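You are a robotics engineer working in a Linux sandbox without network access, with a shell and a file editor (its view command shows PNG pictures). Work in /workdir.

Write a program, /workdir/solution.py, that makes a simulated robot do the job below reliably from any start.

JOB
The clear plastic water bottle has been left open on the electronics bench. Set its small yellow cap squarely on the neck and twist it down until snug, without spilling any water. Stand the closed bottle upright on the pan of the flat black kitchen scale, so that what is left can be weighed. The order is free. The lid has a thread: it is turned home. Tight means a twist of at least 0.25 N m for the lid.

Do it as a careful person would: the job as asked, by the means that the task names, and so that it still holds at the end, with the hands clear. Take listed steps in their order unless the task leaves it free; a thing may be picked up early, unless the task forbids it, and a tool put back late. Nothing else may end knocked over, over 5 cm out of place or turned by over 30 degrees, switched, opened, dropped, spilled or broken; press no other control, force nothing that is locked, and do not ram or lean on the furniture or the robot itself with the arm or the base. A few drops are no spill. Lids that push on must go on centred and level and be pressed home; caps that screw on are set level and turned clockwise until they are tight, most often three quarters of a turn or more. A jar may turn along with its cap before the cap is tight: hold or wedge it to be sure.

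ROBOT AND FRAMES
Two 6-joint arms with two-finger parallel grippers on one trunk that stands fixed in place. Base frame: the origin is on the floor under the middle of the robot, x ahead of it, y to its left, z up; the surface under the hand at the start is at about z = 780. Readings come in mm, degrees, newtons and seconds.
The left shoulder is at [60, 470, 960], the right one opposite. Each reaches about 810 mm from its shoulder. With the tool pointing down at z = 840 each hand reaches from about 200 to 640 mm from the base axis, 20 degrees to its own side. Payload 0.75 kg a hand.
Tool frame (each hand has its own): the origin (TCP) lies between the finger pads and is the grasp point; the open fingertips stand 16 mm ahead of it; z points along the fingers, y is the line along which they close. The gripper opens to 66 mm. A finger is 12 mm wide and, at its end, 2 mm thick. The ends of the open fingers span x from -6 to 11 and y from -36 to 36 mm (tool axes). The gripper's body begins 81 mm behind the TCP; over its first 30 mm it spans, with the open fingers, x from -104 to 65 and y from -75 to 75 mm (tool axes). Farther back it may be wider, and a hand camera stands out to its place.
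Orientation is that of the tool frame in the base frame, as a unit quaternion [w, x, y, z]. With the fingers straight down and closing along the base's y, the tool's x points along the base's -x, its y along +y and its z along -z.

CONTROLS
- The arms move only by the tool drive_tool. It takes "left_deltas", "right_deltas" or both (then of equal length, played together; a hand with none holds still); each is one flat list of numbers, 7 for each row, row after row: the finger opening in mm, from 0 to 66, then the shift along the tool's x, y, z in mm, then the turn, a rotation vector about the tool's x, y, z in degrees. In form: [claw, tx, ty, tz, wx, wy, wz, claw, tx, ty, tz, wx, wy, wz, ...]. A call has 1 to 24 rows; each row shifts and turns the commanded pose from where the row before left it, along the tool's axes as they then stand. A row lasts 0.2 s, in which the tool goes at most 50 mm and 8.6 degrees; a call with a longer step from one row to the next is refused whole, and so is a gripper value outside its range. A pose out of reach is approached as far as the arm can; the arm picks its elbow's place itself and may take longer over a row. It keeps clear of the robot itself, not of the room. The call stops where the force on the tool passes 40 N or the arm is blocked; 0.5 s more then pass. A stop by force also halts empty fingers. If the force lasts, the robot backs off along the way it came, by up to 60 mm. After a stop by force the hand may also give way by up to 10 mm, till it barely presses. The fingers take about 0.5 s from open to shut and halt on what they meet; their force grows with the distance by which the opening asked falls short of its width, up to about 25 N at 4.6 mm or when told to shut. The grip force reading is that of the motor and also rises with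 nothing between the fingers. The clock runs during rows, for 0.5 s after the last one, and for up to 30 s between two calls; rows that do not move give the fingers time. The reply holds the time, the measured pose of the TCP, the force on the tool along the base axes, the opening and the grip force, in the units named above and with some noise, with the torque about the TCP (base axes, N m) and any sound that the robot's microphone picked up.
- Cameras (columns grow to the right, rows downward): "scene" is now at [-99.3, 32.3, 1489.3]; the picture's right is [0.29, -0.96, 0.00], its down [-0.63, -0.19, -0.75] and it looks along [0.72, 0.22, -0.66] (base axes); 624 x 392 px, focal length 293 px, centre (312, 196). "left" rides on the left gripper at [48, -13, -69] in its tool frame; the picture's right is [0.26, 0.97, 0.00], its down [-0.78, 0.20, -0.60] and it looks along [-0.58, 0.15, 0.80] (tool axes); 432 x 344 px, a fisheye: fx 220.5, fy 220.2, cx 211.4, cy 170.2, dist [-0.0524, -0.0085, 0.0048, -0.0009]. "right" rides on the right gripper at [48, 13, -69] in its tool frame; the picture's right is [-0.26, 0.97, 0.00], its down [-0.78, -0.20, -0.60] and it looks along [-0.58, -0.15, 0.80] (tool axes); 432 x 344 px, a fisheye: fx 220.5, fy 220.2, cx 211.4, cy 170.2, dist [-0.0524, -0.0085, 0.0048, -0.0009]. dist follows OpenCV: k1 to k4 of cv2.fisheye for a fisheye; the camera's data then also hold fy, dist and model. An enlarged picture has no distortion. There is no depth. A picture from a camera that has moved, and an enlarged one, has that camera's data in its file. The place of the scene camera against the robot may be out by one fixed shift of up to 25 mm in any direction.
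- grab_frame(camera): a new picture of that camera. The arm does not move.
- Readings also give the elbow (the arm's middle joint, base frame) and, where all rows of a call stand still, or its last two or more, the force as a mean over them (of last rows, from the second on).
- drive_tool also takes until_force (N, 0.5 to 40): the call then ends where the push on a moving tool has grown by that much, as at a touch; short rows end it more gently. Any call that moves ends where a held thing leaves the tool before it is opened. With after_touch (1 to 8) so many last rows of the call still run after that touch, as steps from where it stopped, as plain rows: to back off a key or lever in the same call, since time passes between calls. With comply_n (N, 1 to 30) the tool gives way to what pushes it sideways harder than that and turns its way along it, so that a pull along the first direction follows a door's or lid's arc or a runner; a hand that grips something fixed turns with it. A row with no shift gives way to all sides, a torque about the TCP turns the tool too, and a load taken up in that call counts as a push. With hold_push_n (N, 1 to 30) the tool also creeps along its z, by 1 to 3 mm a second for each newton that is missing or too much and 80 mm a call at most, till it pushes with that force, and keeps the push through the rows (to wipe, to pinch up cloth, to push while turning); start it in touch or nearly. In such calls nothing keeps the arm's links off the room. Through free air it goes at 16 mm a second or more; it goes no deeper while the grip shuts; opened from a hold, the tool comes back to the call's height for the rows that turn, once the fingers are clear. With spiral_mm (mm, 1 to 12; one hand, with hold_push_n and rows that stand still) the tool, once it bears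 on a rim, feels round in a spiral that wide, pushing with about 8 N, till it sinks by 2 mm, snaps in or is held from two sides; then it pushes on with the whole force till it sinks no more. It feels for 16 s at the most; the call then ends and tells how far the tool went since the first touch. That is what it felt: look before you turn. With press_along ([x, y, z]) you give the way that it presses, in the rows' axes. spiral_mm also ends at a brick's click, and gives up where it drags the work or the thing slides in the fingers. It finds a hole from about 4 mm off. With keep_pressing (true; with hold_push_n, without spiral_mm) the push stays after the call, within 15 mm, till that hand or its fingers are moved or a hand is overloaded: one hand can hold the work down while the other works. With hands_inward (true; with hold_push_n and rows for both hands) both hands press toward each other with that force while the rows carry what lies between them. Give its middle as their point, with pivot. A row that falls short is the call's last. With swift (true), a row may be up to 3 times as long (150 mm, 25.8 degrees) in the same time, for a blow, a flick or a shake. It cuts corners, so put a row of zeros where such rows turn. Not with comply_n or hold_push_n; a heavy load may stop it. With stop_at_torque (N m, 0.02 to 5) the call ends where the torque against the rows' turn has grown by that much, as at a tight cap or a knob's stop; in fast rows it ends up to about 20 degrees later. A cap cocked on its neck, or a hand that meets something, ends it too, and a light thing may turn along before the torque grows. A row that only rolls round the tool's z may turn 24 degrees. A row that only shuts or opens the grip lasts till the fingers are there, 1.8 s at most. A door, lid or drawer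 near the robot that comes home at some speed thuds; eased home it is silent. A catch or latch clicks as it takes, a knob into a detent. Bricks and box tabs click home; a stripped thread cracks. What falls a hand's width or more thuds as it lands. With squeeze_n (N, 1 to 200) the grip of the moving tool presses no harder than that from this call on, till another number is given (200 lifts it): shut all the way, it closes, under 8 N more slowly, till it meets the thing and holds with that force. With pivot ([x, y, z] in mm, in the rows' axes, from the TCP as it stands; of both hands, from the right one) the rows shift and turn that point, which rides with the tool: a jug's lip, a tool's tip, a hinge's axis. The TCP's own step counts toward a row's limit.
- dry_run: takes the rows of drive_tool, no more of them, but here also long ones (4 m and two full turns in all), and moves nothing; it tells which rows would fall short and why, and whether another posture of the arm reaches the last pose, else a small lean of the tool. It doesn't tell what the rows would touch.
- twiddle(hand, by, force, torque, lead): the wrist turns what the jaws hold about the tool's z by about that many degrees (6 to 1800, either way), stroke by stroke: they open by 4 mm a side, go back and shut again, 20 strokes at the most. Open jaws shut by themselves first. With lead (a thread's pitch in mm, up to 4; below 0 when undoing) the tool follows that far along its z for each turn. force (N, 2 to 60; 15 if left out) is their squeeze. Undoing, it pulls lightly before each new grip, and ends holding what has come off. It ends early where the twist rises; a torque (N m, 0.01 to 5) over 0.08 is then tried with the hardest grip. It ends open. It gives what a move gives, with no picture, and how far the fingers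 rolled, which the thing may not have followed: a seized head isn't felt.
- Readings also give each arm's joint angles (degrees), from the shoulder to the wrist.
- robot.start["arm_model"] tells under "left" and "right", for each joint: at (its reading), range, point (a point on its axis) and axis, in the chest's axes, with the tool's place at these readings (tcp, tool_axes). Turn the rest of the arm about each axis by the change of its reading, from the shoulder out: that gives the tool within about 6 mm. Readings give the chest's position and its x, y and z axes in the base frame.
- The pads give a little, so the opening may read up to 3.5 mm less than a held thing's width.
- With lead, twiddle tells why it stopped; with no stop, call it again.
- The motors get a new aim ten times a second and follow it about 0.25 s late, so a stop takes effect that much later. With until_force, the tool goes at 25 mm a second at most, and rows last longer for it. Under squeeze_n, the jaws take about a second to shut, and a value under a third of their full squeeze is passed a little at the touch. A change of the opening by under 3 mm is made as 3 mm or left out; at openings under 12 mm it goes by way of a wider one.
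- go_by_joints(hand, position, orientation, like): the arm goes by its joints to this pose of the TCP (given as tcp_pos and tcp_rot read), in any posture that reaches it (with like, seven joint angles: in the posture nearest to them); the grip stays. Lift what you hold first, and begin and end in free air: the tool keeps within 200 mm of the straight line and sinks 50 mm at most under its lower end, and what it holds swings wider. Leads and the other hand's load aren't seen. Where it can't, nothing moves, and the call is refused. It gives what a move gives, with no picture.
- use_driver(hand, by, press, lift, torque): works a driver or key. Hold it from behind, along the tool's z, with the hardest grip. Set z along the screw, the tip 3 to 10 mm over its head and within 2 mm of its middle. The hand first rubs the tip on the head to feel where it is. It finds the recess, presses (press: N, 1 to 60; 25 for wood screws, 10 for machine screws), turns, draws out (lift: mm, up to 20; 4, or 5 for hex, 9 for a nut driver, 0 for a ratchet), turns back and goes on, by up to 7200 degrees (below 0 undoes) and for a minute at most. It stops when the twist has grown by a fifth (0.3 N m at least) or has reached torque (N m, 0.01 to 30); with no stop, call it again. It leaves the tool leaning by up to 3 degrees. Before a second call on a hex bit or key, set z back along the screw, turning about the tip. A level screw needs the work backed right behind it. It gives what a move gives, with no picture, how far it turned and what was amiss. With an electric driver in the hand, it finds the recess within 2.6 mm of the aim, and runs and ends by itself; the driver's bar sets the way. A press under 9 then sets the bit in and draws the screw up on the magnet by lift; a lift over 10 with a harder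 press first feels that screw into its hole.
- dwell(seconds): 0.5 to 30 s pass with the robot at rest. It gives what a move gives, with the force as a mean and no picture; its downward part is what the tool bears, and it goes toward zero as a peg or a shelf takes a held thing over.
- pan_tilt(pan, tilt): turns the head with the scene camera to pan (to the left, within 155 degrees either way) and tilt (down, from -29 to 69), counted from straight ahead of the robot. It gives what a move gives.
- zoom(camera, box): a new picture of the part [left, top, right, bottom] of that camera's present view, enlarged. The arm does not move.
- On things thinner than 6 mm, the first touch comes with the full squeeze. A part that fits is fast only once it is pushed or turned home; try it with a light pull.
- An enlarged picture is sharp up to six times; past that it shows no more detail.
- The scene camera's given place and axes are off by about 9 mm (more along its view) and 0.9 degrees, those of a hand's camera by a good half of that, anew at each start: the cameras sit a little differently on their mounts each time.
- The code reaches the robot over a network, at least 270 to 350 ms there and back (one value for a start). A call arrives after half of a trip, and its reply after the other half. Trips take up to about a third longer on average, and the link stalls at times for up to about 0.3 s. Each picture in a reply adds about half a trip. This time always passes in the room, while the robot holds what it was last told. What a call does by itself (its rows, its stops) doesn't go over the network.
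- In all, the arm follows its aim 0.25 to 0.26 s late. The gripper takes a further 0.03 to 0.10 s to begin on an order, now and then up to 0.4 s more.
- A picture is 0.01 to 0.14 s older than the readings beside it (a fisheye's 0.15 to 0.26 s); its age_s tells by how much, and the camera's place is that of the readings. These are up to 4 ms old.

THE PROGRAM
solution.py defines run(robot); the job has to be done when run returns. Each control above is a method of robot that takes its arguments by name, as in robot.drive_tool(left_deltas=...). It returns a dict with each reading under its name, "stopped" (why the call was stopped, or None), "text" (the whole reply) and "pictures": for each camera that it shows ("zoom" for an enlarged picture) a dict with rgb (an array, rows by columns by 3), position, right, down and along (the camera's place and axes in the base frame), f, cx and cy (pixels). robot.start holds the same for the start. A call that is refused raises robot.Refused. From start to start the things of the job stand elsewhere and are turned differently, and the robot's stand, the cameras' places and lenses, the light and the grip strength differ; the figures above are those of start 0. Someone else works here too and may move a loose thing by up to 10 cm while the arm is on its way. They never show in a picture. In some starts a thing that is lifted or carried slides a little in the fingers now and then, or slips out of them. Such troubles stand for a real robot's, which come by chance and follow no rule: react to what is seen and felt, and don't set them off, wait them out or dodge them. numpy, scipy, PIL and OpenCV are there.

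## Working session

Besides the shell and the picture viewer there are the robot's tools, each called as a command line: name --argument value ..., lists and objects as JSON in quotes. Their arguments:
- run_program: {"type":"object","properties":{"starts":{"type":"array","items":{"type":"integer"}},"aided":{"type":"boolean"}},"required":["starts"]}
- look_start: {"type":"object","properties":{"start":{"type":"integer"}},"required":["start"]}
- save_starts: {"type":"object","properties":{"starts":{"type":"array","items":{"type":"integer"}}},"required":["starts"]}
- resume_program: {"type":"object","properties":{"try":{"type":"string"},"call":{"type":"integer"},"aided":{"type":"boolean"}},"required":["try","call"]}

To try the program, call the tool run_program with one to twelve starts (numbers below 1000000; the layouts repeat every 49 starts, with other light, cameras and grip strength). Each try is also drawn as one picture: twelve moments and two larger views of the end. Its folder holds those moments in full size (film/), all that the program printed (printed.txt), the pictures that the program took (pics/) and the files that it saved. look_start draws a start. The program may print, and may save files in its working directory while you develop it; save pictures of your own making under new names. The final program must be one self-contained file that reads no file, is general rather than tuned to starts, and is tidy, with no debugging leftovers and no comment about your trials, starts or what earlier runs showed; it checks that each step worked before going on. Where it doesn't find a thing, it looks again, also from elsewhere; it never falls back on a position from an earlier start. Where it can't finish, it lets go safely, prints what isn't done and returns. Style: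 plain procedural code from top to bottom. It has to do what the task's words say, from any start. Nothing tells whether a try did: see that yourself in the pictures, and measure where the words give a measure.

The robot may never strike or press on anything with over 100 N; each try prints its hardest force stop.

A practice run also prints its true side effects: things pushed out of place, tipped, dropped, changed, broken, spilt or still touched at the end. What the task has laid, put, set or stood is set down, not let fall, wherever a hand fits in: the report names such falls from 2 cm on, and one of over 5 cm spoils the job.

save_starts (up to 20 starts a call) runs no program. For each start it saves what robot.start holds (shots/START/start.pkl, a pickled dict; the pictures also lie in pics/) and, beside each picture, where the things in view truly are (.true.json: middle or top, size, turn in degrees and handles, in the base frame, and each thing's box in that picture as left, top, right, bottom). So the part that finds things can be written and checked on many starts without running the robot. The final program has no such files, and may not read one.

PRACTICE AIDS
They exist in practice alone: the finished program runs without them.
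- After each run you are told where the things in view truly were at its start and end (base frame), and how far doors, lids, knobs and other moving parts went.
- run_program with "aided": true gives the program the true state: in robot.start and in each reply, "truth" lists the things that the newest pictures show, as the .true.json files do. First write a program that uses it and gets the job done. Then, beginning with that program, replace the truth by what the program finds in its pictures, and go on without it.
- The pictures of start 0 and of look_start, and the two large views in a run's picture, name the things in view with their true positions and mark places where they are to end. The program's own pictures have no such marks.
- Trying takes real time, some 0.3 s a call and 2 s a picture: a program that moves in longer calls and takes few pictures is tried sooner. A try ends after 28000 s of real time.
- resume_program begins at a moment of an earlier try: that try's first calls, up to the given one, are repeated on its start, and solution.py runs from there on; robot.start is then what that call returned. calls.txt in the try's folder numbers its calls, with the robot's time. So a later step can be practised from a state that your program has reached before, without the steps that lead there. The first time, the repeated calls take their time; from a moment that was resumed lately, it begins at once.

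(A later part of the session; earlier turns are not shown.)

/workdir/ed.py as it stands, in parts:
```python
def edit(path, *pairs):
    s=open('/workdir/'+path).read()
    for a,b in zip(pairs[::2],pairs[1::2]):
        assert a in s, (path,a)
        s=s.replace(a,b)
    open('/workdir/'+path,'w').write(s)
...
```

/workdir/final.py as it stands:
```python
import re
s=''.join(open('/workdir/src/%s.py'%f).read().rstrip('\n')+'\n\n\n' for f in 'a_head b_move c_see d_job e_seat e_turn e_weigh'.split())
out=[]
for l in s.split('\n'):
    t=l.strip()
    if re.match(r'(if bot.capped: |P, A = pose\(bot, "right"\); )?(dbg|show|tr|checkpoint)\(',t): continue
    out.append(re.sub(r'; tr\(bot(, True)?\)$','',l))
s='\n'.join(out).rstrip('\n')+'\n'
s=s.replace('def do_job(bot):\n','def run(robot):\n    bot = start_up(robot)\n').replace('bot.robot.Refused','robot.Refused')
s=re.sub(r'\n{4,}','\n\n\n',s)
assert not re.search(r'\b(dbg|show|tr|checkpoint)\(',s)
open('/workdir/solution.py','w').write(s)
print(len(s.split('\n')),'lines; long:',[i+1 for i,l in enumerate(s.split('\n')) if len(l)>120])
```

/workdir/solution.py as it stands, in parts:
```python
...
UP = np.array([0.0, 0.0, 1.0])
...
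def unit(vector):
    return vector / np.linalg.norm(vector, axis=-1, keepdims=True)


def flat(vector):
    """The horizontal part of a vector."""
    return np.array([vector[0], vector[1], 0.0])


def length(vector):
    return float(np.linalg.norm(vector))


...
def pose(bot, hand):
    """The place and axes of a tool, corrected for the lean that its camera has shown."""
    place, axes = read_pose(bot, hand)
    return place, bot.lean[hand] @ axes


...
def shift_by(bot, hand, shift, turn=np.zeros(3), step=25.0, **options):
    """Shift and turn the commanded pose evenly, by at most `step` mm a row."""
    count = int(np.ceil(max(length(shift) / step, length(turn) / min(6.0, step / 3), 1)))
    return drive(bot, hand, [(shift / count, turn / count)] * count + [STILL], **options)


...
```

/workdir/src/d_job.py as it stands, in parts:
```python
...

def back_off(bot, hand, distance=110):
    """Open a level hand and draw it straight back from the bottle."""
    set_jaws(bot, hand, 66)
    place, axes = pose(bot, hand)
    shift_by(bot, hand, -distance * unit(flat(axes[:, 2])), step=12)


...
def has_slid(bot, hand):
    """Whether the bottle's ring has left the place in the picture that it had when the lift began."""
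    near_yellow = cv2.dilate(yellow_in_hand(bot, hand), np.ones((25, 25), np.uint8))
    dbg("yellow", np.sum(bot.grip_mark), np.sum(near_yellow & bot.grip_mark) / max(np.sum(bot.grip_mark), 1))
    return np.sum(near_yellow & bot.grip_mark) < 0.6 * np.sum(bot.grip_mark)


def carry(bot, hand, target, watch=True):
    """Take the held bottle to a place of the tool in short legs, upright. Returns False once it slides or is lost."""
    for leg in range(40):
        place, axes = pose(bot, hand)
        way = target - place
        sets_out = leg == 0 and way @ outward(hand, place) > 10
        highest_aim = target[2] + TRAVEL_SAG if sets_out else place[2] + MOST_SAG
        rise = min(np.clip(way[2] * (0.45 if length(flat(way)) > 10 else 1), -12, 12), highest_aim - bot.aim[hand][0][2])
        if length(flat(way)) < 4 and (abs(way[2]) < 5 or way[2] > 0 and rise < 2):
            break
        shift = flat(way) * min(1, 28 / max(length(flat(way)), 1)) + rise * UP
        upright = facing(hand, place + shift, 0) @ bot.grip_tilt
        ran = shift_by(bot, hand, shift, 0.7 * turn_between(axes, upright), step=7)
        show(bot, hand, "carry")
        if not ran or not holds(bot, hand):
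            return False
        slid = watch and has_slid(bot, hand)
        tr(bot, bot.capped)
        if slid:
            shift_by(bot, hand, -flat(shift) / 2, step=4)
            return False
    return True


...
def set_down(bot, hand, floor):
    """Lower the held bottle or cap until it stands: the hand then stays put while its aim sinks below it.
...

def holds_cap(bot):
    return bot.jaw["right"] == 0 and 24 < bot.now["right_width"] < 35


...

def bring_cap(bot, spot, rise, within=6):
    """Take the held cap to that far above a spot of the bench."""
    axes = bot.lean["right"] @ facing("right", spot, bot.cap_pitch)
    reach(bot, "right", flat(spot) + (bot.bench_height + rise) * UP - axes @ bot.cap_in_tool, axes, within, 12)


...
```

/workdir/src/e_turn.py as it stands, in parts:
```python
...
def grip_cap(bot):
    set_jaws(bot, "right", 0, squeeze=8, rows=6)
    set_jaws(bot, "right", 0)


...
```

```bash
cd /workdir; sed -n 900,1195p solution.py; awk 'length>120{print FILENAME": "FNR}' solution.py
```

```text
    """Bring the right camera over the open neck, and learn from the upright bottle how the hand truly leans.

    Returns the middle of the ring, or None.
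    """
    ring = flat(pose(bot, "left")[0]) + (BENCH + RING_ABOVE_FOOT) * UP
    lens = bot.view["right"]["position"] - bot.mount_error["right"]
    near, plain_views = False, 0
    for aside in NECK_VIEWS:
        axes = bot.lean["right"] @ facing("right", ring, 90)
        reach(bot, "right", ring + (130 if near else 155) * UP - axes @ lens + axes[:, :2] @ aside, axes, 2.5, 12)
        picture = close_up(bot, "right", ring, 26 if near else 60)
        seen = pick_out(picture, ring_outline, BENCH + RING_ABOVE_FOOT, round_held_cap(bot))
        if seen is not None and near:
            axis, plain = bottle_axis(picture, seen)
            upright = rotation(np.degrees(np.cross(axis, UP)))
            place = pose(bot, "right")[0]
            bot.lean["right"] = upright @ bot.lean["right"]
            seen = place + upright @ (seen - place)
            plain_views += plain
        near = seen is not None
        ring = seen if near else ring
        if plain_views == 2:
            break
    return ring if near else None


def measure_fit(bot, ring, span):
    """Measure the held cap and the ring in one picture. Returns the ring's middle, or None if either is unclear."""
    cap = held_cap(bot)
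    picture = close_up(bot, "right", (cap + ring) / 2 + 6 * UP, 23 + 0.3 * (cap - ring)[2])
    spans = (span, span / 2, 0.8, 0.5, 0.4)
    cap, cap_share = fit_yellow(picture, cap_outline, cap, spans)
    seen, ring_share = fit_yellow(picture, ring_outline, ring, spans)
    place, axes = pose(bot, "right")
    if cap_share < 0.55 or ring_share < 0.4:
        return None
    bot.cap_in_tool = (cap - place) @ axes
    return seen


def sink_cap(bot, rim, goal):
    """Lower the cap, keeping it centred, until it is `goal` above the rim or is held up. Returns its height."""
    free_lag = -np.inf
    for _ in range(60):
        miss = rim - held_cap(bot)
        gap, aside = -miss[2], flat(miss)
        lag = pose(bot, "right")[0][2] - bot.aim["right"][0][2]
        if gap > 1.5 or free_lag == -np.inf:
            free_lag = max(free_lag, lag)
        centred = length(aside) < 0.35 + 0.08 * max(gap - 2, 0) or gap < 0
        if gap < goal + 0.7 and centred or lag > free_lag + 3.5:
            break
        down = min(np.clip(0.4 * gap, 1.5, 5), max(gap - goal, 1.0)) if centred else 0.3 * (gap > max(goal, 1.5))
        gain = 0.3 if gap < -2 else 0.6 if length(aside) < 2 else 0.9
        nudge(bot, "right", gain * aside - down * UP)
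    return gap


def raise_cap(bot, rim, height):
    """Draw the cap straight up until it is that far above the rim."""
    for _ in range(20):
        miss = rim - held_cap(bot)
        if -miss[2] > height:
            return
        nudge(bot, "right", 5 * UP + 0.5 * flat(miss))


def seat_cap(bot):
    """Set the held cap over the neck, so that it sinks onto the thread. Returns whether it sits there."""
    bring_cap(bot, CAP_SPOT, 260)
    ring = look_down_bottle(bot) if holds_cap(bot) else None
    if ring is None or not cap_sits_well(bot, 8):
        return False
    axes = bot.lean["right"] @ facing("right", ring, 90)
    reach(bot, "right", ring + (RIM_ABOVE_RING + 28) * UP - axes @ bot.cap_in_tool, axes, 2, 10)
    ring = measure_fit(bot, ring, 5)
    for offset in SEAT_OFFSETS:
        to_rim = RIM_ABOVE_RING * UP + axes[:, :2] @ offset
        if ring is not None:
            sink_cap(bot, ring + to_rim, 8)
            ring = measure_fit(bot, ring, 3)
        if ring is None:
            break
        gap = sink_cap(bot, ring + to_rim, -12)
        if gap < -4.5:
            return True
        raise_cap(bot, ring + to_rim, 15)
    shift_by(bot, "right", 45 * UP, step=5)
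    return False


# ---------------------------------------------------------------- screwing the cap down

def centre_on_cap(bot, base):
    """Bring the open fingers plumb and evenly round the cap on the neck. Returns where its base is."""
    axes = facing("right", base, 90)
    shift_by(bot, "right", np.zeros(3), turn_between(pose(bot, "right")[1], axes))
    for _ in range(2):
        seen, share = fit_yellow(close_up(bot, "right", base + 6 * UP, 26), cap_outline, base)
        if share > 0.4:
            base = seen
        reach(bot, "right", base + 12 * UP - 0.5 * axes[:, 0], axes, 0.7, 5)
    return base


def roll(bot, degrees):
    """Turn the right hand clockwise about its own line. Returns the torque that then opposes it."""
    along = bot.aim["right"][1][:, 2]
    count = int(np.ceil(abs(degrees) / 13))
    drive(bot, "right", [(np.zeros(3), along * degrees / count)] * count + [STILL] * 3)
    return -np.dot(bot.now["right_wrist_torque"], along)


def grip_cap(bot):
    set_jaws(bot, "right", 0, squeeze=8, rows=6)
    set_jaws(bot, "right", 0)


def take_cap_off(bot, base, turned):
    """Undo a cap that has been turned by so much, and lift it off the neck."""
    for _ in range(int(turned / STROKE) + 2):
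        base = centre_on_cap(bot, base)
        roll(bot, STROKE)
        grip_cap(bot)
        roll(bot, -STROKE)
        set_jaws(bot, "right", 48)
    base = centre_on_cap(bot, base)
    grip_cap(bot)
    place, axes = pose(bot, "right")
    bot.cap_in_tool = (base - place) @ axes
    raise_cap(bot, base, 45)
    if held_cap(bot)[2] < base[2] + 40:
        raise GiveUp("the cap is stuck on the neck")
    bot.seated = False


def screw_cap(bot):
    """Turn the seated cap stroke by stroke until it is tight, while the left hand holds the bottle down on the bench.

    Returns whether it ran down its thread to that; a cap that jams early or never takes is lifted off again.
    """
    base, bot.seated = held_cap(bot), True
    set_jaws(bot, "right", 48)
    shift_by(bot, "left", -HOLD_DOWN * UP, step=4)
    friction = (np.mean([roll(bot, 10) for _ in range(3)]) - np.mean([roll(bot, -10) for _ in range(3)])) / 2
    turned, snug_at, done = 0.0, [], False
    while not done and turned < 900:
        base = centre_on_cap(bot, base)
        grip_cap(bot)
        if not holds_cap(bot):
            raise GiveUp("the cap on the neck could not be gripped")
        stroke, twist = 0.0, 0.0
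        while not done and stroke < STROKE + 40 * (twist > RISING_TWIST):
            step = 4 if twist > RISING_TWIST else 13
            stroke, twist = stroke + step, roll(bot, step) - friction
            if twist > SNUG_TWIST:
                snug_at.append(turned + stroke)
            done = twist > FIRM_TWIST or len(snug_at) > 10
        turned += stroke
        set_jaws(bot, "right", 48)
        roll(bot, -stroke)
    tight = done and snug_at[0] > 150
    if not tight:
        take_cap_off(bot, base, min(turned, 450))
    shift_by(bot, "left", HOLD_DOWN * UP, step=4)
    return tight


# ---------------------------------------------------------------- the job

def find_cap(bot):
    """The place of the cap on the bench. The bottle is moved aside if it hides the cap or is in the right hand's way."""
    set_jaws(bot, "right", 66)
    park(bot, "right")
    base = search_bench(bot, cap_outline, BENCH)
    if base is None:
        shift_bottle(bot, SIDE_SPOT, NECK_GRIP)
        base = search_bench(bot, cap_outline, BENCH)
    if base is None:
        raise GiveUp("the cap could not be found")
    base[2] = BENCH
    clear_way(bot, base)
    return base


def close_bottle(bot):
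    """Hold the bottle with the left hand, and fetch the cap, seat it and screw it down with the right."""
    park(bot, "right")
    park_level(bot, "left")
    grip_bottle(bot, "left", NECK_GRIP)
    base = None
    for _ in range(10):
        if pick_cap(bot, find_cap(bot) if base is None else base):
            bring_cap(bot, held_cap(bot), 40)
            bring_cap(bot, CAP_SPOT, 40)
            if cap_sits_well(bot, 4):
                shift_bottle(bot, WORK_SPOT, SHOULDER_GRIP)
                if cap_sits_well(bot, 5) and seat_cap(bot) and screw_cap(bot):
                    bot.capped = True
                    set_jaws(bot, "right", 66)
                    park_level(bot, "right")
                    release_bottle(bot, "left")
                    return
        base = put_cap_down(bot) if holds_cap(bot) else None
    raise GiveUp("the cap could not be set on the neck and turned tight")


def find_closed_bottle(bot):
    """The base of the cap on the closed bottle as the head sees it."""
    base = search_bench(bot, closed_outline, BENCH + CAP_ABOVE_FOOT)
    if base is None:
        raise GiveUp("the closed bottle could not be found")
    return base


def sighted(bot, base, foot):
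    """Where the closed bottle is, from the head's line of sight to its cap and the height of its foot."""
    eye = bot.view["scene"]["position"]
    return flat(eye + (base - eye) * (foot + CAP_ABOVE_FOOT - eye[2]) / (base[2] - eye[2]))


def hand_offset(bot, offset, foot):
    """Look at the bottle in the right hand, to renew the offset from what the head sees to that hand's readings."""
    hand, height = pose(bot, "right")[0], foot + CAP_ABOVE_FOOT
    seen = pick_out(close_up(bot, "scene", flat(hand) + height * UP, 85), closed_outline, height)
    return offset if seen is None else flat(hand) - sighted(bot, seen, foot)


def carry_to_pan(bot, scale, base):
    """Carry the gripped bottle to the pan and set it down there, or on the bench if it slides early on the way."""
    start = pose(bot, "right")[0]
    raised = SCALE_HEIGHT * (length(sighted(bot, base, scale.bench + SCALE_HEIGHT) - scale.pan) < ON_SCALE)
    floor = start[2] - raised
    offset = hand_offset(bot, flat(start) - sighted(bot, base, scale.bench + raised), scale.bench + raised)
    steady = lift(bot, "right")
    if steady and length(flat(scale.pan + offset - start)) < NEAR_SCALE + 60:
        steady = carry(bot, "right", flat(start) + (floor + SCALE_CARRY_HEIGHT) * UP)
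    if not steady:
        return set_down(bot, "right", start[2])
    for _ in range(5):
        way = length(flat(scale.pan + offset - pose(bot, "right")[0]))
        if not holds(bot, "right") or way < (9 if steady else 20):
            break
        if not steady and way > NEAR_SCALE:
            return set_down(bot, "right", floor)
        height = floor + SCALE_CARRY_HEIGHT + (0 if steady else 10)
        steady = carry(bot, "right", scale.pan + offset + height * UP, watch=steady) and steady
        follow_scale(bot, scale)
        if steady:
            offset = hand_offset(bot, offset, scale.bench + pose(bot, "right")[0][2] - floor - SETTLING)
    set_down(bot, "right", floor + SCALE_HEIGHT)


def weigh_bottle(bot):
    """Stand the closed bottle on the pan with the right hand, and check from the head that it is there."""
    base = find_closed_bottle(bot)
    scale = find_scale(bot, base[2] - CAP_ABOVE_FOOT)
    for _ in range(10):
        grip_bottle(bot, "right", CLOSED_GRIP)
        carry_to_pan(bot, scale, base)
        release_bottle(bot, "right")
        base = find_closed_bottle(bot)
        follow_scale(bot, scale)
        if length(sighted(bot, base, scale.bench + SCALE_HEIGHT) - scale.pan) < ON_PAN:
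            return
    raise GiveUp("the bottle could not be stood on the pan")


def let_go(bot):
    """Put down whatever is still held, and take the hands clear."""
    if holds_cap(bot) and not bot.seated:
        shift_by(bot, "right", MOST_SAG * UP, step=5)
        put_cap_down(bot)
    for hand in ("right", "left"):
        if is_level(bot, hand) and bot.jaw[hand] == 0:
            set_down(bot, hand, BENCH + RING_ABOVE_FOOT)
            release_bottle(bot, hand)
        else:
            set_jaws(bot, hand, 66)
            park(bot, hand)


def run(robot):
    bot = start_up(robot)
    try:
        close_bottle(bot)
        weigh_bottle(bot)
        print("Done: the cap is tight and the bottle stands on the pan.")
    except (GiveUp, robot.Refused) as trouble:
        undone = ("" if bot.capped else "the cap is not tight and ") + "the bottle is not on the pan"
        print(f"Not done: {undone}, because {trouble}.")
        let_go(bot)
solution.py: 727
solution.py: 1071
```

```bash
cd /workdir; python3 - <<'EOF'
exec(open('ed.py').read())
edit('src/d_job.py','''        rise = min(np.clip(way[2] * (0.45 if length(flat(way)) > 10 else 1), -12, 12), highest_aim - bot.aim[hand][0][2])
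        if length(flat(way)) < 4 and (abs(way[2]) < 5 or way[2] > 0 and rise < 2):
            break
        shift = flat(way) * min(1, 28 / max(length(flat(way)), 1)) + rise * UP
''','''        rise = min(np.clip(way[2] * (0.45 if distance > 10 else 1), -12, 12), highest_aim - bot.aim[hand][0][2])
        if distance < 4 and (abs(way[2]) < 5 or way[2] > 0 and rise < 2):
            break
        shift = flat(way) * min(1, 28 / max(distance, 1)) + rise * UP
''','''        way = target - place
''','''        way = target - place
        distance = length(flat(way))
''','''        slid = watch and has_slid(bot, hand)
        tr(bot, bot.capped)
        if slid:
''','''        if watch and has_slid(bot, hand):
''','''            return False
    return True


def lift''','''            return False
        tr(bot, bot.capped)
    return True


def lift''','def back_off(bot, hand, distance=110):','def back_off(bot, hand):','''    place, axes = pose(bot, hand)
    shift_by(bot, hand, -distance * unit(flat(axes[:, 2])), step=12)''','''    shift_by(bot, hand, -110 * unit(flat(pose(bot, hand)[1][:, 2])), step=12)''',
'def bring_cap(bot, spot, rise, within=6):','def bring_cap(bot, spot, rise):','axes, within, 12)','axes, 6, 12)',
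'def holds_cap(bot):\n','def holds_cap(bot):\n    """Whether the right fingers have shut to the cap\'s width."""\n')
edit('src/e_turn.py','def grip_cap(bot):\n','def grip_cap(bot):\n    """Shut on the cap softly, so as not to push it askew, and then hard."""\n')
edit('src/e_weigh.py','''"""The place of the cap on the bench. The bottle is moved aside if it hides the cap or is in the right hand's way."""''','''"""The place of the cap on the bench. The bottle is moved aside if it hides the cap or is in the way."""''',
'''        return set_down(bot, "right", start[2])
''','''        set_down(bot, "right", start[2])
        return
''','''            return set_down(bot, "right", floor)
''','''            set_down(bot, "right", floor)
            return
''')
EOF
python3 final.py; python3 -m py_compile solution.py; sed -n 1,110p solution.py | head -120
```

```text
1195 lines; long: []
"""Screw the yellow cap onto the open water bottle and stand the bottle on the kitchen scale.

The clear bottle is found by the yellow ring on its neck. The left hand holds it on the bench, while the
right hand sets the cap on and screws it down from above; the right hand then carries it to the scale.
Units are mm, degrees, N and N m; places are in the base frame.
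"""
from types import SimpleNamespace

import cv2
import numpy as np
from scipy.optimize import least_squares
from scipy.spatial.transform import Rotation

UP = np.array([0.0, 0.0, 1.0])
STILL = (np.zeros(3), np.zeros(3))

# The robot.
SHOULDER = {"left": np.array([60.0, 470.0, 960.0]), "right": np.array([60.0, -470.0, 960.0])}
WRIST_TO_TCP = 200.0
FINGER_X = 2.5                  # middle of the fingers along the tool's x
TOP_DOWN_REACH = 590.0          # from the shoulder, with the fingers straight down
MOST_SAG = 45.0                 # how far a loaded hand may stick below its aim
TRAVEL_SAG = 21.0               # how far it trails below its aim while it moves outward
SETTLING = 4.0                  # how far a lifted bottle sinks against the tool's reading

# The things.
BENCH = 780.0
CAP_RADIUS = 15.35
CAP_HEIGHT = 13.0
CAP_PROFILE = [(CAP_RADIUS, 0.3), (CAP_RADIUS, 11.3), (14.9, 12.5), (13.8, CAP_HEIGHT)]  # (radius, height)
RING_RADIUS = 15.25
RING_ABOVE_FOOT = 197.0
CAP_ABOVE_FOOT = 204.0          # base of the cap when it is screwed down
RIM_ABOVE_RING = 12.2
MOUTH_RADIUS = 11.1
BODY_BELOW_RING = 55.0
BODY_RADIUS = 29.9
SCALE_SIZE = (220.0, 170.0)
SCALE_HEIGHT = 18.0
PAN_BEHIND_MIDDLE = 18.0
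DISPLAY_BEFORE_MIDDLE = 70.0

# How far the bottle may be from the pan's middle to count as on the pan, over the scale, or near it.
ON_PAN = 35.0
ON_SCALE = 130.0
NEAR_SCALE = 195.0

# Places chosen for the reach of the arms.
WORK_SPOT = np.array([340.0, -125.0, BENCH])
SIDE_SPOT = np.array([380.0, 140.0, BENCH])
CAP_SPOT = np.array([485.0, -218.0, BENCH])
PARK = {"left": np.array([350.0, 360.0, 1100.0]), "right": np.array([330.0, -360.0, 1100.0])}
LOOK_OUTS = np.array([[390.0, -260.0, 1090.0], [330.0, -130.0, 1110.0]])
HEAD_POSES = [(0, 44), (-12, 36), (18, 48), (-18, 52), (0, 58)]

# Gripping and carrying; the bottle's grips are counted down from its ring.
NECK_GRIP = 3.0
CLOSED_GRIP = 7.0
SHOULDER_GRIP = 28.0
CAP_IN_TOOL = np.array([1.8, 0.0, 17.0])
CARRY_HEIGHT = 14.0
SCALE_CARRY_HEIGHT = 43.0
BOTTLE_STATIONS = [(110, 15), (70, 0), (35, -5)]

# Seating and screwing; views and offsets are shifts across the tool, tried in turn.
NECK_VIEWS = [(0, 0)] * 4 + [(15, 0), (0, 0), (-15, 0), (0, 0), (0, 15), (0, 0), (0, -15), (0, 0), (0, 0)]
SEAT_OFFSETS = [(0, 0), (0, 0), (-0.9, 0), (0.9, 0), (0, -0.9), (0, 0.9), (0, 0),
                (-1.1, -1.1), (1.1, 1.1), (-1.1, 1.1), (1.1, -1.1), (-1.8, 0), (1.8, 0)]
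STROKE = 91.0
HOLD_DOWN = 15.0
RISING_TWIST = 0.17
SNUG_TWIST = 0.3
FIRM_TWIST = 0.45


class GiveUp(Exception):
    """The job cannot be finished."""


# ---------------------------------------------------------------- geometry

def unit(vector):
    return vector / np.linalg.norm(vector, axis=-1, keepdims=True)


def flat(vector):
    """The horizontal part of a vector."""
    return np.array([vector[0], vector[1], 0.0])


def length(vector):
    return float(np.linalg.norm(vector))


def rotation(degrees):
    return Rotation.from_rotvec(np.radians(degrees)).as_matrix()


def turn_between(first, second):
    """The rotation vector, in base axes, that takes one orientation to the other."""
    return np.degrees(Rotation.from_matrix(second @ first.T).as_rotvec())


def outward(hand, place):
    """The level direction from a hand's shoulder to a place."""
    return unit(flat(place - SHOULDER[hand]))


def facing(hand, place, pitch):
    """Tool axes in line with the arm, with the fingers pitched down by so many degrees."""
```

run_program --starts '[100,107,114,121,125,129,133,137,151,166,178,183]'

```text
start 100: the program ran to its end; ended at 695 s after 513 calls; force stops 0; side effects: none; picture: runs/039_start100/film.png
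truly, at the start (base frame, mm): water bottle middle [451.0, -53.0, 886.0], turned 20.0 degrees; kitchen scale pan top [675.0, -190.0, 798.0], turned -90.0 degrees; lid middle [450.0, -150.0, 786.0], turned -90.0 degrees; kitchen scale middle [657.0, -190.0, 789.0], turned -90.0 degrees
truly, at the end (base frame, mm): water bottle middle [684.0, -195.0, 904.0], turned -18.0 degrees; kitchen scale pan top [675.0, -190.0, 798.0], turned -90.0 degrees; kitchen scale tare button middle [571.0, -245.0, 799.0], slid to -0.0 (shut 0.0, open 2.0); lid middle [684.0, -195.0, 1008.0], turned -16.0 degrees; propeller tray middle [577.0, 450.0, 789.0], turned -90.0 degrees
truly, parts that move: kitchen scale tare button slides from 0 (shut) to 2 (open) mm: -0 at the start, -0 to -0 on the way, -0 at the end; throttle stick turns from 0 (shut) to 48 (open) degrees: -0 at the start, -0 to -0 on the way, -0 at the end; pitch stick turns from 0 (shut) to 24 (open) degrees: -0 at the start, -0 to -0 on the way, -0 at the end; radio power key slides from 0 (shut) to 2 (open) mm: -0 at the start, -0 to -0 on the way, -0 at the end; arming switch turns from 0 (shut) to 40 (open) degrees: -0 at the start, -0 to -0 on the way, -0 at the end; flux remover spray trigger turns from 0 (shut) to 20 (open) degrees: -0 at the start, -0 to -0 on the way, -0 at the end
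Done: the cap is tight and the bottle stands on the pan.

start 107: the program ran to its end; ended at 518 s after 355 calls; force stops 0; side effects: none; picture: runs/039_start107/film.png
truly, at the start (base frame, mm): water bottle middle [386.0, 25.0, 886.0], turned 132.0 degrees; kitchen scale pan top [675.0, -140.0, 798.0], turned -90.0 degrees; lid middle [450.0, -100.0, 786.0], turned -90.0 degrees
truly, at the end (base frame, mm): water bottle middle [679.0, -145.0, 904.0], turned 100.0 degrees; kitchen scale pan top [675.0, -140.0, 798.0], turned -90.0 degrees; propeller tray middle [577.0, 500.0, 789.0], turned -90.0 degrees; kitchen scale tare button middle [571.0, -195.0, 799.0], slid to -0.0 (shut 0.0, open 2.0); lid middle [679.0, -145.0, 1008.0], turned -8.0 degrees; throttle stick middle [641.0, 182.0, 840.0], turned to -0.0 degrees (shut 0.0, open 48.0); arming switch middle [676.0, 201.0, 832.0], turned to -0.0 degrees (shut 0.0, open 40.0)
truly, parts that move: kitchen scale tare button slides from 0 (shut) to 2 (open) mm: -0 at the start, -0 to -0 on the way, -0 at the end; throttle stick turns from 0 (shut) to 48 (open) degrees: -0 at the start, -0 to -0 on the way, -0 at the end; pitch stick turns from 0 (shut) to 24 (open) degrees: -0 at the start, -0 to -0 on the way, -0 at the end; radio power key slides from 0 (shut) to 2 (open) mm: -0 at the start, -0 to -0 on the way, -0 at the end; flux remover spray trigger turns from 0 (shut) to 20 (open) degrees: -0 at the start, -0 to -0 on the way, -0 at the end; arming switch turns from 0 (shut) to 40 (open) degrees: -0 at the start, -0 to -0 on the way, -0 at the end
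Done: the cap is tight and the bottle stands on the pan.

start 114: the program ran to its end; ended at 490 s after 355 calls; force stops 0; side effects: none; picture: runs/039_start114/film.png
truly, at the start (base frame, mm): water bottle middle [453.0, -68.0, 886.0], turned 71.0 degrees; kitchen scale pan top [675.0, -190.0, 798.0], turned -90.0 degrees; lid middle [450.0, -150.0, 786.0], turned -90.0 degrees
truly, at the end (base frame, mm): water bottle middle [330.0, -128.0, 886.0], turned 63.0 degrees; kitchen scale pan top [675.0, -190.0, 798.0], turned -90.0 degrees; lid middle [373.0, -188.0, 786.0], turned -77.0 degrees; propeller tray middle [577.0, 450.0, 789.0], turned -90.0 degrees
truly, parts that move: kitchen scale tare button slides from 0 (shut) to 2 (open) mm: -0 at the start, -0 to -0 on the way, -0 at the end; pitch stick turns from 0 (shut) to 24 (open) degrees: -0 at the start, -0 to -0 on the way, -0 at the end; radio power key slides from 0 (shut) to 2 (open) mm: -0 at the start, -0 to -0 on the way, -0 at the end; throttle stick turns from 0 (shut) to 48 (open) degrees: -0 at the start, -0 to -0 on the way, -0 at the end; arming switch turns from 0 (shut) to 40 (open) degrees: -0 at the start, -0 to -0 on the way, -0 at the end
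Not done: the bottle is not on the pan, because the closed bottle could not be found.

start 121: the program ran to its end; ended at 602 s after 431 calls; force stops 0; side effects: none; picture: runs/039_start121/film.png
truly, at the start (base frame, mm): water bottle middle [494.0, 186.0, 886.0], turned 138.0 degrees; kitchen scale pan top [675.0, -90.0, 798.0], turned -90.0 degrees; lid middle [450.0, -50.0, 786.0], turned -90.0 degrees
truly, at the end (base frame, mm): water bottle middle [674.0, -85.0, 904.0], turned 81.0 degrees; kitchen scale pan top [675.0, -90.0, 798.0], turned -90.0 degrees; throttle stick middle [641.0, 232.0, 840.0], turned to -0.0 degrees (shut 0.0, open 48.0); propeller tray middle [577.0, 550.0, 789.0], turned -90.0 degrees; kitchen scale tare button middle [571.0, -145.0, 799.0], slid to -0.0 (shut 0.0, open 2.0); arming switch middle [676.0, 251.0, 832.0], turned to -0.0 degrees (shut 0.0, open 40.0); lid middle [674.0, -85.0, 1008.0], turned -23.0 degrees; radio power key middle [649.0, 190.0, 820.0], slid to -0.0 (shut 0.0, open 2.0)
truly, parts that move: kitchen scale tare button slides from 0 (shut) to 2 (open) mm: -0 at the start, -0 to -0 on the way, -0 at the end; radio power key slides from 0 (shut) to 2 (open) mm: -0 at the start, -0 to -0 on the way, -0 at the end; throttle stick turns from 0 (shut) to 48 (open) degrees: -0 at the start, -0 to -0 on the way, -0 at the end; pitch stick turns from 0 (shut) to 24 (open) degrees: -0 at the start, -0 to -0 on the way, -0 at the end; arming switch turns from 0 (shut) to 40 (open) degrees: -0 at the start, -0 to -0 on the way, -0 at the end; flux remover spray trigger turns from 0 (shut) to 20 (open) degrees: -0 at the start, -0 to -0 on the way, -0 at the end
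Done: the cap is tight and the bottle stands on the pan.

start 125: the program ran to its end; ended at 485 s after 364 calls; force stops 0; side effects: none; picture: runs/039_start125/film.png
truly, at the start (base frame, mm): water bottle middle [416.0, 1.0, 886.0], turned 112.0 degrees; kitchen scale pan top [675.0, -140.0, 798.0], turned -90.0 degrees; lid middle [450.0, -100.0, 786.0], turned -90.0 degrees
truly, at the end (base frame, mm): water bottle middle [668.0, -153.0, 904.0], turned 60.0 degrees; kitchen scale pan top [675.0, -140.0, 798.0], turned -90.0 degrees; lid middle [668.0, -153.0, 1008.0], turned -40.0 degrees; kitchen scale tare button middle [571.0, -195.0, 799.0], slid to -0.0 (shut 0.0, open 2.0); propeller tray middle [577.0, 500.0, 789.0], turned -90.0 degrees; throttle stick middle [641.0, 182.0, 840.0], turned to -0.0 degrees (shut 0.0, open 48.0); arming switch middle [676.0, 201.0, 832.0], turned to -0.0 degrees (shut 0.0, open 40.0)
truly, parts that move: kitchen scale tare button slides from 0 (shut) to 2 (open) mm: -0 at the start, -0 to -0 on the way, -0 at the end; throttle stick turns from 0 (shut) to 48 (open) degrees: -0 at the start, -0 to -0 on the way, -0 at the end; arming switch turns from 0 (shut) to 40 (open) degrees: -0 at the start, -0 to -0 on the way, -0 at the end; pitch stick turns from 0 (shut) to 24 (open) degrees: -0 at the start, -0 to -0 on the way, -0 at the end; radio power key slides from 0 (shut) to 2 (open) mm: -0 at the start, -0 to -0 on the way, -0 at the end; flux remover spray trigger turns from 0 (shut) to 20 (open) degrees: -0 at the start, -0 to -0 on the way, -0 at the end
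Done: the cap is tight and the bottle stands on the pan.

start 129: the program ran to its end; ended at 533 s after 422 calls; force stops 0; side effects: none; picture: runs/039_start129/film.png
truly, at the start (base frame, mm): water bottle middle [372.0, -64.0, 886.0], turned 129.0 degrees; kitchen scale pan top [675.0, -140.0, 798.0], turned -90.0 degrees; lid middle [450.0, -100.0, 786.0], turned -90.0 degrees
truly, at the end (base frame, mm): water bottle middle [678.0, -152.0, 904.0], turned 68.0 degrees; kitchen scale pan top [675.0, -140.0, 798.0], turned -90.0 degrees; propeller tray middle [577.0, 500.0, 789.0], turned -90.0 degrees; lid middle [678.0, -152.0, 1008.0], turned -59.0 degrees; kitchen scale tare button middle [571.0, -195.0, 799.0], slid to -0.0 (shut 0.0, open 2.0); throttle stick middle [641.0, 182.0, 840.0], turned to -0.0 degrees (shut 0.0, open 48.0); arming switch middle [676.0, 201.0, 832.0], turned to -0.0 degrees (shut 0.0, open 40.0)
truly, parts that move: kitchen scale tare button slides from 0 (shut) to 2 (open) mm: -0 at the start, -0 to -0 on the way, -0 at the end; throttle stick turns from 0 (shut) to 48 (open) degrees: -0 at the start, -0 to -0 on the way, -0 at the end; pitch stick turns from 0 (shut) to 24 (open) degrees: -0 at the start, -0 to -0 on the way, -0 at the end; radio power key slides from 0 (shut) to 2 (open) mm: -0 at the start, -0 to -0 on the way, -0 at the end; arming switch turns from 0 (shut) to 40 (open) degrees: -0 at the start, -0 to -0 on the way, -0 at the end; flux remover spray trigger turns from 0 (shut) to 20 (open) degrees: -0 at the start, -0 to -0 on the way, -0 at the end
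Done: the cap is tight and the bottle stands on the pan.

start 133: the program ran to its end; ended at 544 s after 377 calls; force stops 0; side effects: none; picture: runs/039_start133/film.png
truly, at the start (base frame, mm): water bottle middle [480.0, -24.0, 886.0], turned -5.0 degrees; kitchen scale pan top [675.0, -190.0, 798.0], turned -90.0 degrees; lid middle [450.0, -150.0, 786.0], turned -90.0 degrees
truly, at the end (base frame, mm): water bottle middle [683.0, -197.0, 904.0], turned -51.0 degrees; kitchen scale pan top [675.0, -190.0, 798.0], turned -90.0 degrees; lid middle [683.0, -197.0, 1008.0], turned -5.0 degrees; kitchen scale tare button middle [571.0, -245.0, 799.0], slid to -0.0 (shut 0.0, open 2.0); propeller tray middle [577.0, 450.0, 789.0], turned -90.0 degrees; throttle stick middle [641.0, 132.0, 840.0], turned to -0.0 degrees (shut 0.0, open 48.0)
truly, parts that move: kitchen scale tare button slides from 0 (shut) to 2 (open) mm: -0 at the start, -0 to -0 on the way, -0 at the end; throttle stick turns from 0 (shut) to 48 (open) degrees: -0 at the start, -0 to -0 on the way, -0 at the end; pitch stick turns from 0 (shut) to 24 (open) degrees: -0 at the start, -0 to -0 on the way, -0 at the end; radio power key slides from 0 (shut) to 2 (open) mm: -0 at the start, -0 to -0 on the way, -0 at the end; flux remover spray trigger turns from 0 (shut) to 20 (open) degrees: -0 at the start, -0 to -0 on the way, -0 at the end
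Done: the cap is tight and the bottle stands on the pan.

start 137: the program ran to its end; ended at 413 s after 290 calls; force stops 0; side effects: none; picture: runs/039_start137/film.png
truly, at the start (base frame, mm): water bottle middle [394.0, 59.0, 886.0], turned 109.0 degrees; kitchen scale pan top [675.0, -140.0, 798.0], turned -90.0 degrees; lid middle [450.0, -100.0, 786.0], turned -90.0 degrees
truly, at the end (base frame, mm): water bottle middle [681.0, -140.0, 904.0], turned 76.0 degrees; kitchen scale pan top [675.0, -140.0, 798.0], turned -90.0 degrees; propeller tray middle [577.0, 500.0, 789.0], turned -90.0 degrees; kitchen scale tare button middle [571.0, -195.0, 799.0], slid to -0.0 (shut 0.0, open 2.0); throttle stick middle [641.0, 182.0, 840.0], turned to -0.0 degrees (shut 0.0, open 48.0); lid middle [681.0, -140.0, 1008.0], turned -22.0 degrees; arming switch middle [676.0, 201.0, 832.0], turned to -0.0 degrees (shut 0.0, open 40.0)
truly, parts that move: kitchen scale tare button slides from 0 (shut) to 2 (open) mm: -0 at the start, -0 to -0 on the way, -0 at the end; throttle stick turns from 0 (shut) to 48 (open) degrees: -0 at the start, -0 to -0 on the way, -0 at the end; pitch stick turns from 0 (shut) to 24 (open) degrees: -0 at the start, -0 to -0 on the way, -0 at the end; arming switch turns from 0 (shut) to 40 (open) degrees: -0 at the start, -0 to -0 on the way, -0 at the end; flux remover spray trigger turns from 0 (shut) to 20 (open) degrees: -0 at the start, -0 to -0 on the way, -0 at the end; radio power key slides from 0 (shut) to 2 (open) mm: -0 at the start, -0 to -0 on the way, -0 at the end
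Done: the cap is tight and the bottle stands on the pan.

start 151: the program ran to its end; ended at 469 s after 337 calls; force stops 0; side effects: none; picture: runs/039_start151/film.png
truly, at the start (base frame, mm): water bottle middle [429.0, -42.0, 886.0], turned 28.0 degrees; kitchen scale pan top [675.0, -190.0, 798.0], turned -90.0 degrees; lid middle [450.0, -150.0, 786.0], turned -90.0 degrees; kitchen scale middle [657.0, -190.0, 789.0], turned -90.0 degrees
truly, at the end (base frame, mm): water bottle middle [672.0, -200.0, 904.0], turned 0.0 degrees; kitchen scale pan top [675.0, -190.0, 798.0], turned -90.0 degrees; lid middle [672.0, -200.0, 1008.0], turned 0.0 degrees; propeller tray middle [577.0, 450.0, 789.0], turned -90.0 degrees; kitchen scale tare button middle [571.0, -245.0, 799.0], slid to -0.0 (shut 0.0, open 2.0); throttle stick middle [641.0, 132.0, 840.0], turned to -0.0 degrees (shut 0.0, open 48.0)
truly, parts that move: kitchen scale tare button slides from 0 (shut) to 2 (open) mm: -0 at the start, -0 to -0 on the way, -0 at the end; throttle stick turns from 0 (shut) to 48 (open) degrees: -0 at the start, -0 to -0 on the way, -0 at the end; pitch stick turns from 0 (shut) to 24 (open) degrees: -0 at the start, -0 to -0 on the way, -0 at the end; radio power key slides from 0 (shut) to 2 (open) mm: -0 at the start, -0 to -0 on the way, -0 at the end; arming switch turns from 0 (shut) to 40 (open) degrees: -0 at the start, -0 to -0 on the way, -0 at the end; flux remover spray trigger turns from 0 (shut) to 20 (open) degrees: -0 at the start, -0 to -0 on the way, -0 at the end
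Done: the cap is tight and the bottle stands on the pan.

start 166: the program ran to its end; ended at 517 s after 365 calls; force stops 0; side effects: none; picture: runs/039_start166/film.png
truly, at the start (base frame, mm): water bottle middle [405.0, 55.0, 886.0], turned 67.0 degrees; kitchen scale pan top [675.0, -90.0, 798.0], turned -90.0 degrees; lid middle [450.0, -50.0, 786.0], turned -90.0 degrees
truly, at the end (base frame, mm): water bottle middle [676.0, -89.0, 904.0], turned 17.0 degrees; kitchen scale pan top [675.0, -90.0, 798.0], turned -90.0 degrees; throttle stick middle [641.0, 232.0, 840.0], turned to -0.0 degrees (shut 0.0, open 48.0); propeller tray middle [577.0, 550.0, 789.0], turned -90.0 degrees; arming switch middle [676.0, 251.0, 832.0], turned to -0.0 degrees (shut 0.0, open 40.0); radio power key middle [649.0, 190.0, 820.0], slid to -0.0 (shut 0.0, open 2.0); radio transmitter middle [649.0, 190.0, 800.0], turned -90.0 degrees; pitch stick middle [649.0, 148.0, 842.0], turned to -0.0 degrees (shut 0.0, open 24.0); kitchen scale tare button middle [571.0, -145.0, 799.0], slid to -0.0 (shut 0.0, open 2.0)
truly, parts that move: throttle stick turns from 0 (shut) to 48 (open) degrees: -0 at the start, -0 to -0 on the way, -0 at the end; kitchen scale tare button slides from 0 (shut) to 2 (open) mm: -0 at the start, -0 to -0 on the way, -0 at the end; pitch stick turns from 0 (shut) to 24 (open) degrees: -0 at the start, -0 to -0 on the way, -0 at the end; radio power key slides from 0 (shut) to 2 (open) mm: -0 at the start, -0 to -0 on the way, -0 at the end; arming switch turns from 0 (shut) to 40 (open) degrees: -0 at the start, -0 to -0 on the way, -0 at the end; flux remover spray trigger turns from 0 (shut) to 20 (open) degrees: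 -0 at the start, -0 to -0 on the way, -0 at the end
Done: the cap is tight and the bottle stands on the pan.

start 178: the program ran to its end; ended at 824 s after 600 calls; force stops 0; side effects: none; picture: runs/039_start178/film.png
truly, at the start (base frame, mm): water bottle middle [372.0, -64.0, 886.0], turned 129.0 degrees; kitchen scale pan top [675.0, -140.0, 798.0], turned -90.0 degrees; lid middle [450.0, -100.0, 786.0], turned -90.0 degrees
truly, at the end (base frame, mm): water bottle middle [672.0, -155.0, 904.0], turned 56.0 degrees; kitchen scale pan top [675.0, -140.0, 798.0], turned -90.0 degrees; lid middle [672.0, -155.0, 1008.0], turned -114.0 degrees; kitchen scale tare button middle [571.0, -195.0, 799.0], slid to -0.0 (shut 0.0, open 2.0); propeller tray middle [577.0, 500.0, 789.0], turned -90.0 degrees; throttle stick middle [641.0, 182.0, 840.0], turned to -0.0 degrees (shut 0.0, open 48.0)
truly, parts that move: kitchen scale tare button slides from 0 (shut) to 2 (open) mm: -0 at the start, -0 to -0 on the way, -0 at the end; throttle stick turns from 0 (shut) to 48 (open) degrees: -0 at the start, -0 to -0 on the way, -0 at the end; arming switch turns from 0 (shut) to 40 (open) degrees: -0 at the start, -0 to -0 on the way, -0 at the end; pitch stick turns from 0 (shut) to 24 (open) degrees: -0 at the start, -0 to -0 on the way, -0 at the end; radio power key slides from 0 (shut) to 2 (open) mm: -0 at the start, -0 to -0 on the way, -0 at the end; flux remover spray trigger turns from 0 (shut) to 20 (open) degrees: -0 at the start, -0 to -0 on the way, -0 at the end
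Done: the cap is tight and the bottle stands on the pan.

start 183: the program ran to its end; ended at 517 s after 368 calls; force stops 0; side effects: none; picture: runs/039_start183/film.png
truly, at the start (base frame, mm): water bottle middle [447.0, -38.0, 886.0], turned -139.0 degrees; kitchen scale pan top [675.0, -190.0, 798.0], turned -90.0 degrees; lid middle [450.0, -150.0, 786.0], turned -90.0 degrees; kitchen scale middle [657.0, -190.0, 789.0], turned -90.0 degrees
truly, at the end (base frame, mm): water bottle middle [669.0, -184.0, 904.0], turned -173.0 degrees; kitchen scale pan top [675.0, -190.0, 798.0], turned -90.0 degrees; lid middle [669.0, -184.0, 1008.0], turned -6.0 degrees; propeller tray middle [577.0, 450.0, 789.0], turned -90.0 degrees; kitchen scale tare button middle [571.0, -245.0, 799.0], slid to -0.0 (shut 0.0, open 2.0); throttle stick middle [641.0, 132.0, 840.0], turned to -0.0 degrees (shut 0.0, open 48.0)
truly, parts that move: kitchen scale tare button slides from 0 (shut) to 2 (open) mm: -0 at the start, -0 to -0 on the way, -0 at the end; throttle stick turns from 0 (shut) to 48 (open) degrees: -0 at the start, -0 to -0 on the way, -0 at the end; pitch stick turns from 0 (shut) to 24 (open) degrees: -0 at the start, -0 to -0 on the way, -0 at the end; radio power key slides from 0 (shut) to 2 (open) mm: -0 at the start, -0 to -0 on the way, -0 at the end; arming switch turns from 0 (shut) to 40 (open) degrees: -0 at the start, -0 to -0 on the way, -0 at the end; flux remover spray trigger turns from 0 (shut) to 20 (open) degrees: -0 at the start, -0 to -0 on the way, -0 at the end
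Done: the cap is tight and the bottle stands on the pan.
```

View /workdir/runs/039_start114/film.png

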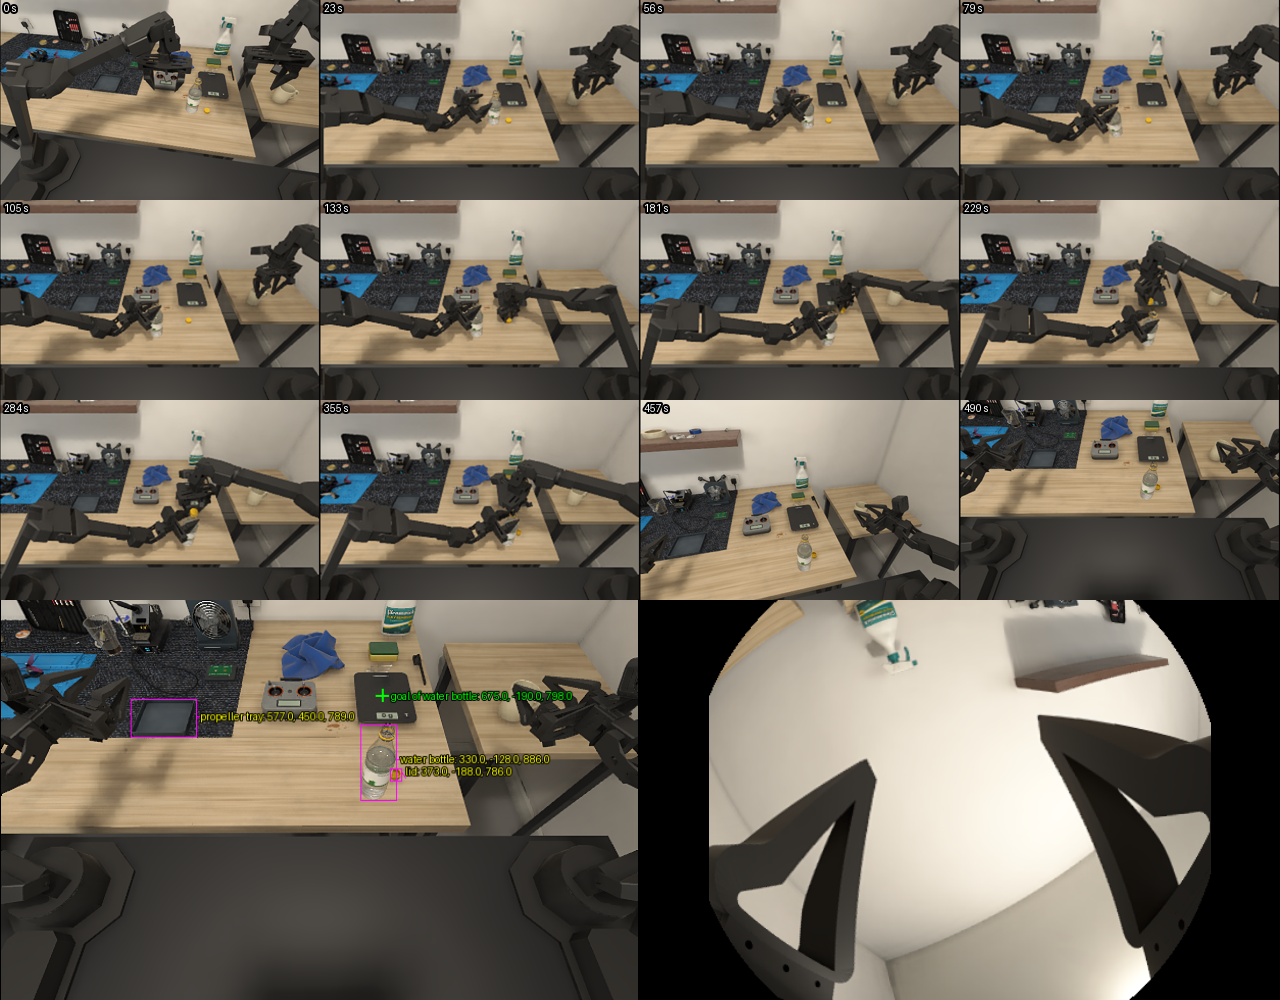

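```bash
cd /workdir; ls runs/039_start114 runs/039_start114/film; ls runs/039_start114/pics | grep png | tr '\n' ' '; sed -n 150,275p runs/039_start114/calls.txt | awk '{printf "%s:%s:%s ", $1,$2,substr($4,1,2)}'
```

```text
runs/039_start114:
calls.txt
film
film.png
pics
printed.txt
solution.py

runs/039_start114/film:
00_0s.png
01_23s.png
02_56s.png
03_79s.png
04_105s.png
05_133s.png
06_181s.png
07_229s.png
08_284s.png
09_355s.png
10_457s.png
11_490s.png
000_left.png 000_right.png 000_scene.png 006_scene.png 007_zoom.png 008_zoom.png 009_zoom.png 010_zoom.png 011_zoom.png 012_zoom.png 015_zoom.png 016_zoom.png 018_zoom.png 019_zoom.png 022_zoom.png 024_zoom.png 036_zoom.png 038_zoom.png 039_zoom.png 041_zoom.png 043_zoom.png 046_zoom.png 048_zoom.png 051_zoom.png 053_zoom.png 056_zoom.png 058_zoom.png 082_zoom.png 086_zoom.png 095_zoom.png 096_zoom.png 098_zoom.png 099_zoom.png 103_zoom.png 112_zoom.png 121_zoom.png 129_zoom.png 130_zoom.png 132_zoom.png 134_zoom.png 136_zoom.png 139_zoom.png 141_zoom.png 143_zoom.png 145_zoom.png 148_zoom.png 150_zoom.png 152_zoom.png 169_zoom.png 172_zoom.png 178_zoom.png 184_zoom.png 187_zoom.png 191_zoom.png 192_zoom.png 196_zoom.png 204_zoom.png 240_zoom.png 245_zoom.png 260_zoom.png 262_zoom.png 276_zoom.png 279_zoom.png 303_zoom.png 312_zoom.png 340_zoom.png 341_zoom.png 342_zoom.png 343_zoom.png 344_zoom.png 345_zoom.png 346_zoom.png 347_zoom.png 348_zoom.png 349_zoom.png 350_zoom.png 352_scene.png 353_zoom.png 354_zoom.png 355_zoom.png 356_zoom.png 357_zoom.png 358_zoom.png 359_zoom.png 360_zoom.png 361_zoom.png 362_zoom.png 363_zoom.png 365_scene.png 366_zoom.png 367_zoom.png 368_zoom.png 369_zoom.png 370_zoom.png 371_zoom.png 372_zoom.png 373_zoom.png 375_scene.png 376_zoom.png 377_zoom.png 378_zoom.png 379_zoom.png 380_zoom.png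 381_zoom.png 382_zoom.png 383_zoom.png 384_zoom.png 385_zoom.png 387_scene.png 388_zoom.png 389_zoom.png 390_zoom.png 391_zoom.png 392_zoom.png 150:211.8:dr 151:212.1:zo 152:217.0:dr 153:218.3:dr 154:222.2:dr 155:223.7:dr 156:224.1:zo 157:226.0:dr 158:227.3:dr 159:227.7:zo 160:229.5:dr 161:230.7:dr 162:231.1:zo 163:232.0:zo 164:234.1:dr 165:235.4:dr 166:236.7:dr 167:237.1:zo 168:238.8:dr 169:240.2:dr 170:241.8:dr 171:243.1:dr 172:244.4:dr 173:245.6:dr 174:246.0:zo 175:247.5:dr 176:248.8:dr 177:250.1:dr 178:251.3:dr 179:252.6:dr 180:253.9:dr 181:255.2:dr 182:256.4:dr 183:257.7:dr 184:259.0:dr 185:260.3:dr 186:261.6:dr 187:262.9:dr 188:264.2:dr 189:265.5:dr 190:266.8:dr 191:268.1:dr 192:269.4:dr 193:270.6:dr 194:271.9:dr 195:273.2:dr 196:274.4:dr 197:275.7:dr 198:277.6:dr 199:279.4:dr 200:281.1:dr 201:282.8:dr 202:284.5:dr 203:286.1:dr 204:287.8:dr 205:289.5:dr 206:290.8:dr 207:291.2:zo 208:292.7:dr 209:294.0:dr 210:295.3:dr 211:296.6:dr 212:296.9:zo 213:300.4:dr 214:302.1:dr 215:303.8:dr 216:305.4:dr 217:307.1:dr 218:308.8:dr 219:310.5:dr 220:312.2:dr 221:313.9:dr 222:315.8:dr 223:318.7:dr 224:320.0:dr 225:320.4:zo 226:321.9:dr 227:322.2:zo 228:325.8:dr 229:327.5:dr 230:329.1:dr 231:330.8:dr 232:332.5:dr 233:334.4:dr 234:336.1:dr 235:337.8:dr 236:339.5:dr 237:341.4:dr 238:344.3:dr 239:345.6:dr 240:345.9:zo 241:347.4:dr 242:348.7:dr 243:349.1:zo 244:353.0:dr 245:354.7:dr 246:356.4:dr 247:358.0:dr 248:359.7:dr 249:361.4:dr 250:363.1:dr 251:364.8:dr 252:366.4:dr 253:368.2:dr 254:369.9:dr 255:371.6:dr 256:373.3:dr 257:374.9:dr 258:376.6:dr 259:378.3:dr 260:380.0:dr 261:381.7:dr 262:383.6:dr 263:386.5:dr 264:387.8:dr 265:388.1:zo 266:389.6:dr 267:390.9:dr 268:392.2:dr 269:393.5:dr 270:394.8:dr 271:396.1:dr 272:397.4:dr 273:397.8:zo 274:399.2:dr 275:400.5:dr 
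```

```bash
cd /workdir; python3 - <<'EOF'
import cv2,numpy as np
ims=[]
for n in (184,187,192,196,204,240,245,260,262,276,279,303):
    im=cv2.resize(cv2.imread('runs/039_start114/pics/%03d_zoom.png'%n),(330,330)); cv2.putText(im,str(n),(5,20),0,0.7,(0,0,255),2); ims.append(im)
cv2.imwrite('view/m.png',np.vstack([np.hstack(ims[i:i+4]) for i in (0,4,8)]))
EOF
cat runs/039_start114/pics/204_zoom.json
```

```text
{"position": [291.0, -148.5, 1086.3], "right": [-0.6089, 0.7933, 0.0052], "down": [0.6326, 0.4816, 0.6064], "along": [0.4785, 0.3726, -0.7952], "f": 604.0, "cx": 226.1, "cy": 390.7, "age_s": 0.23}
```

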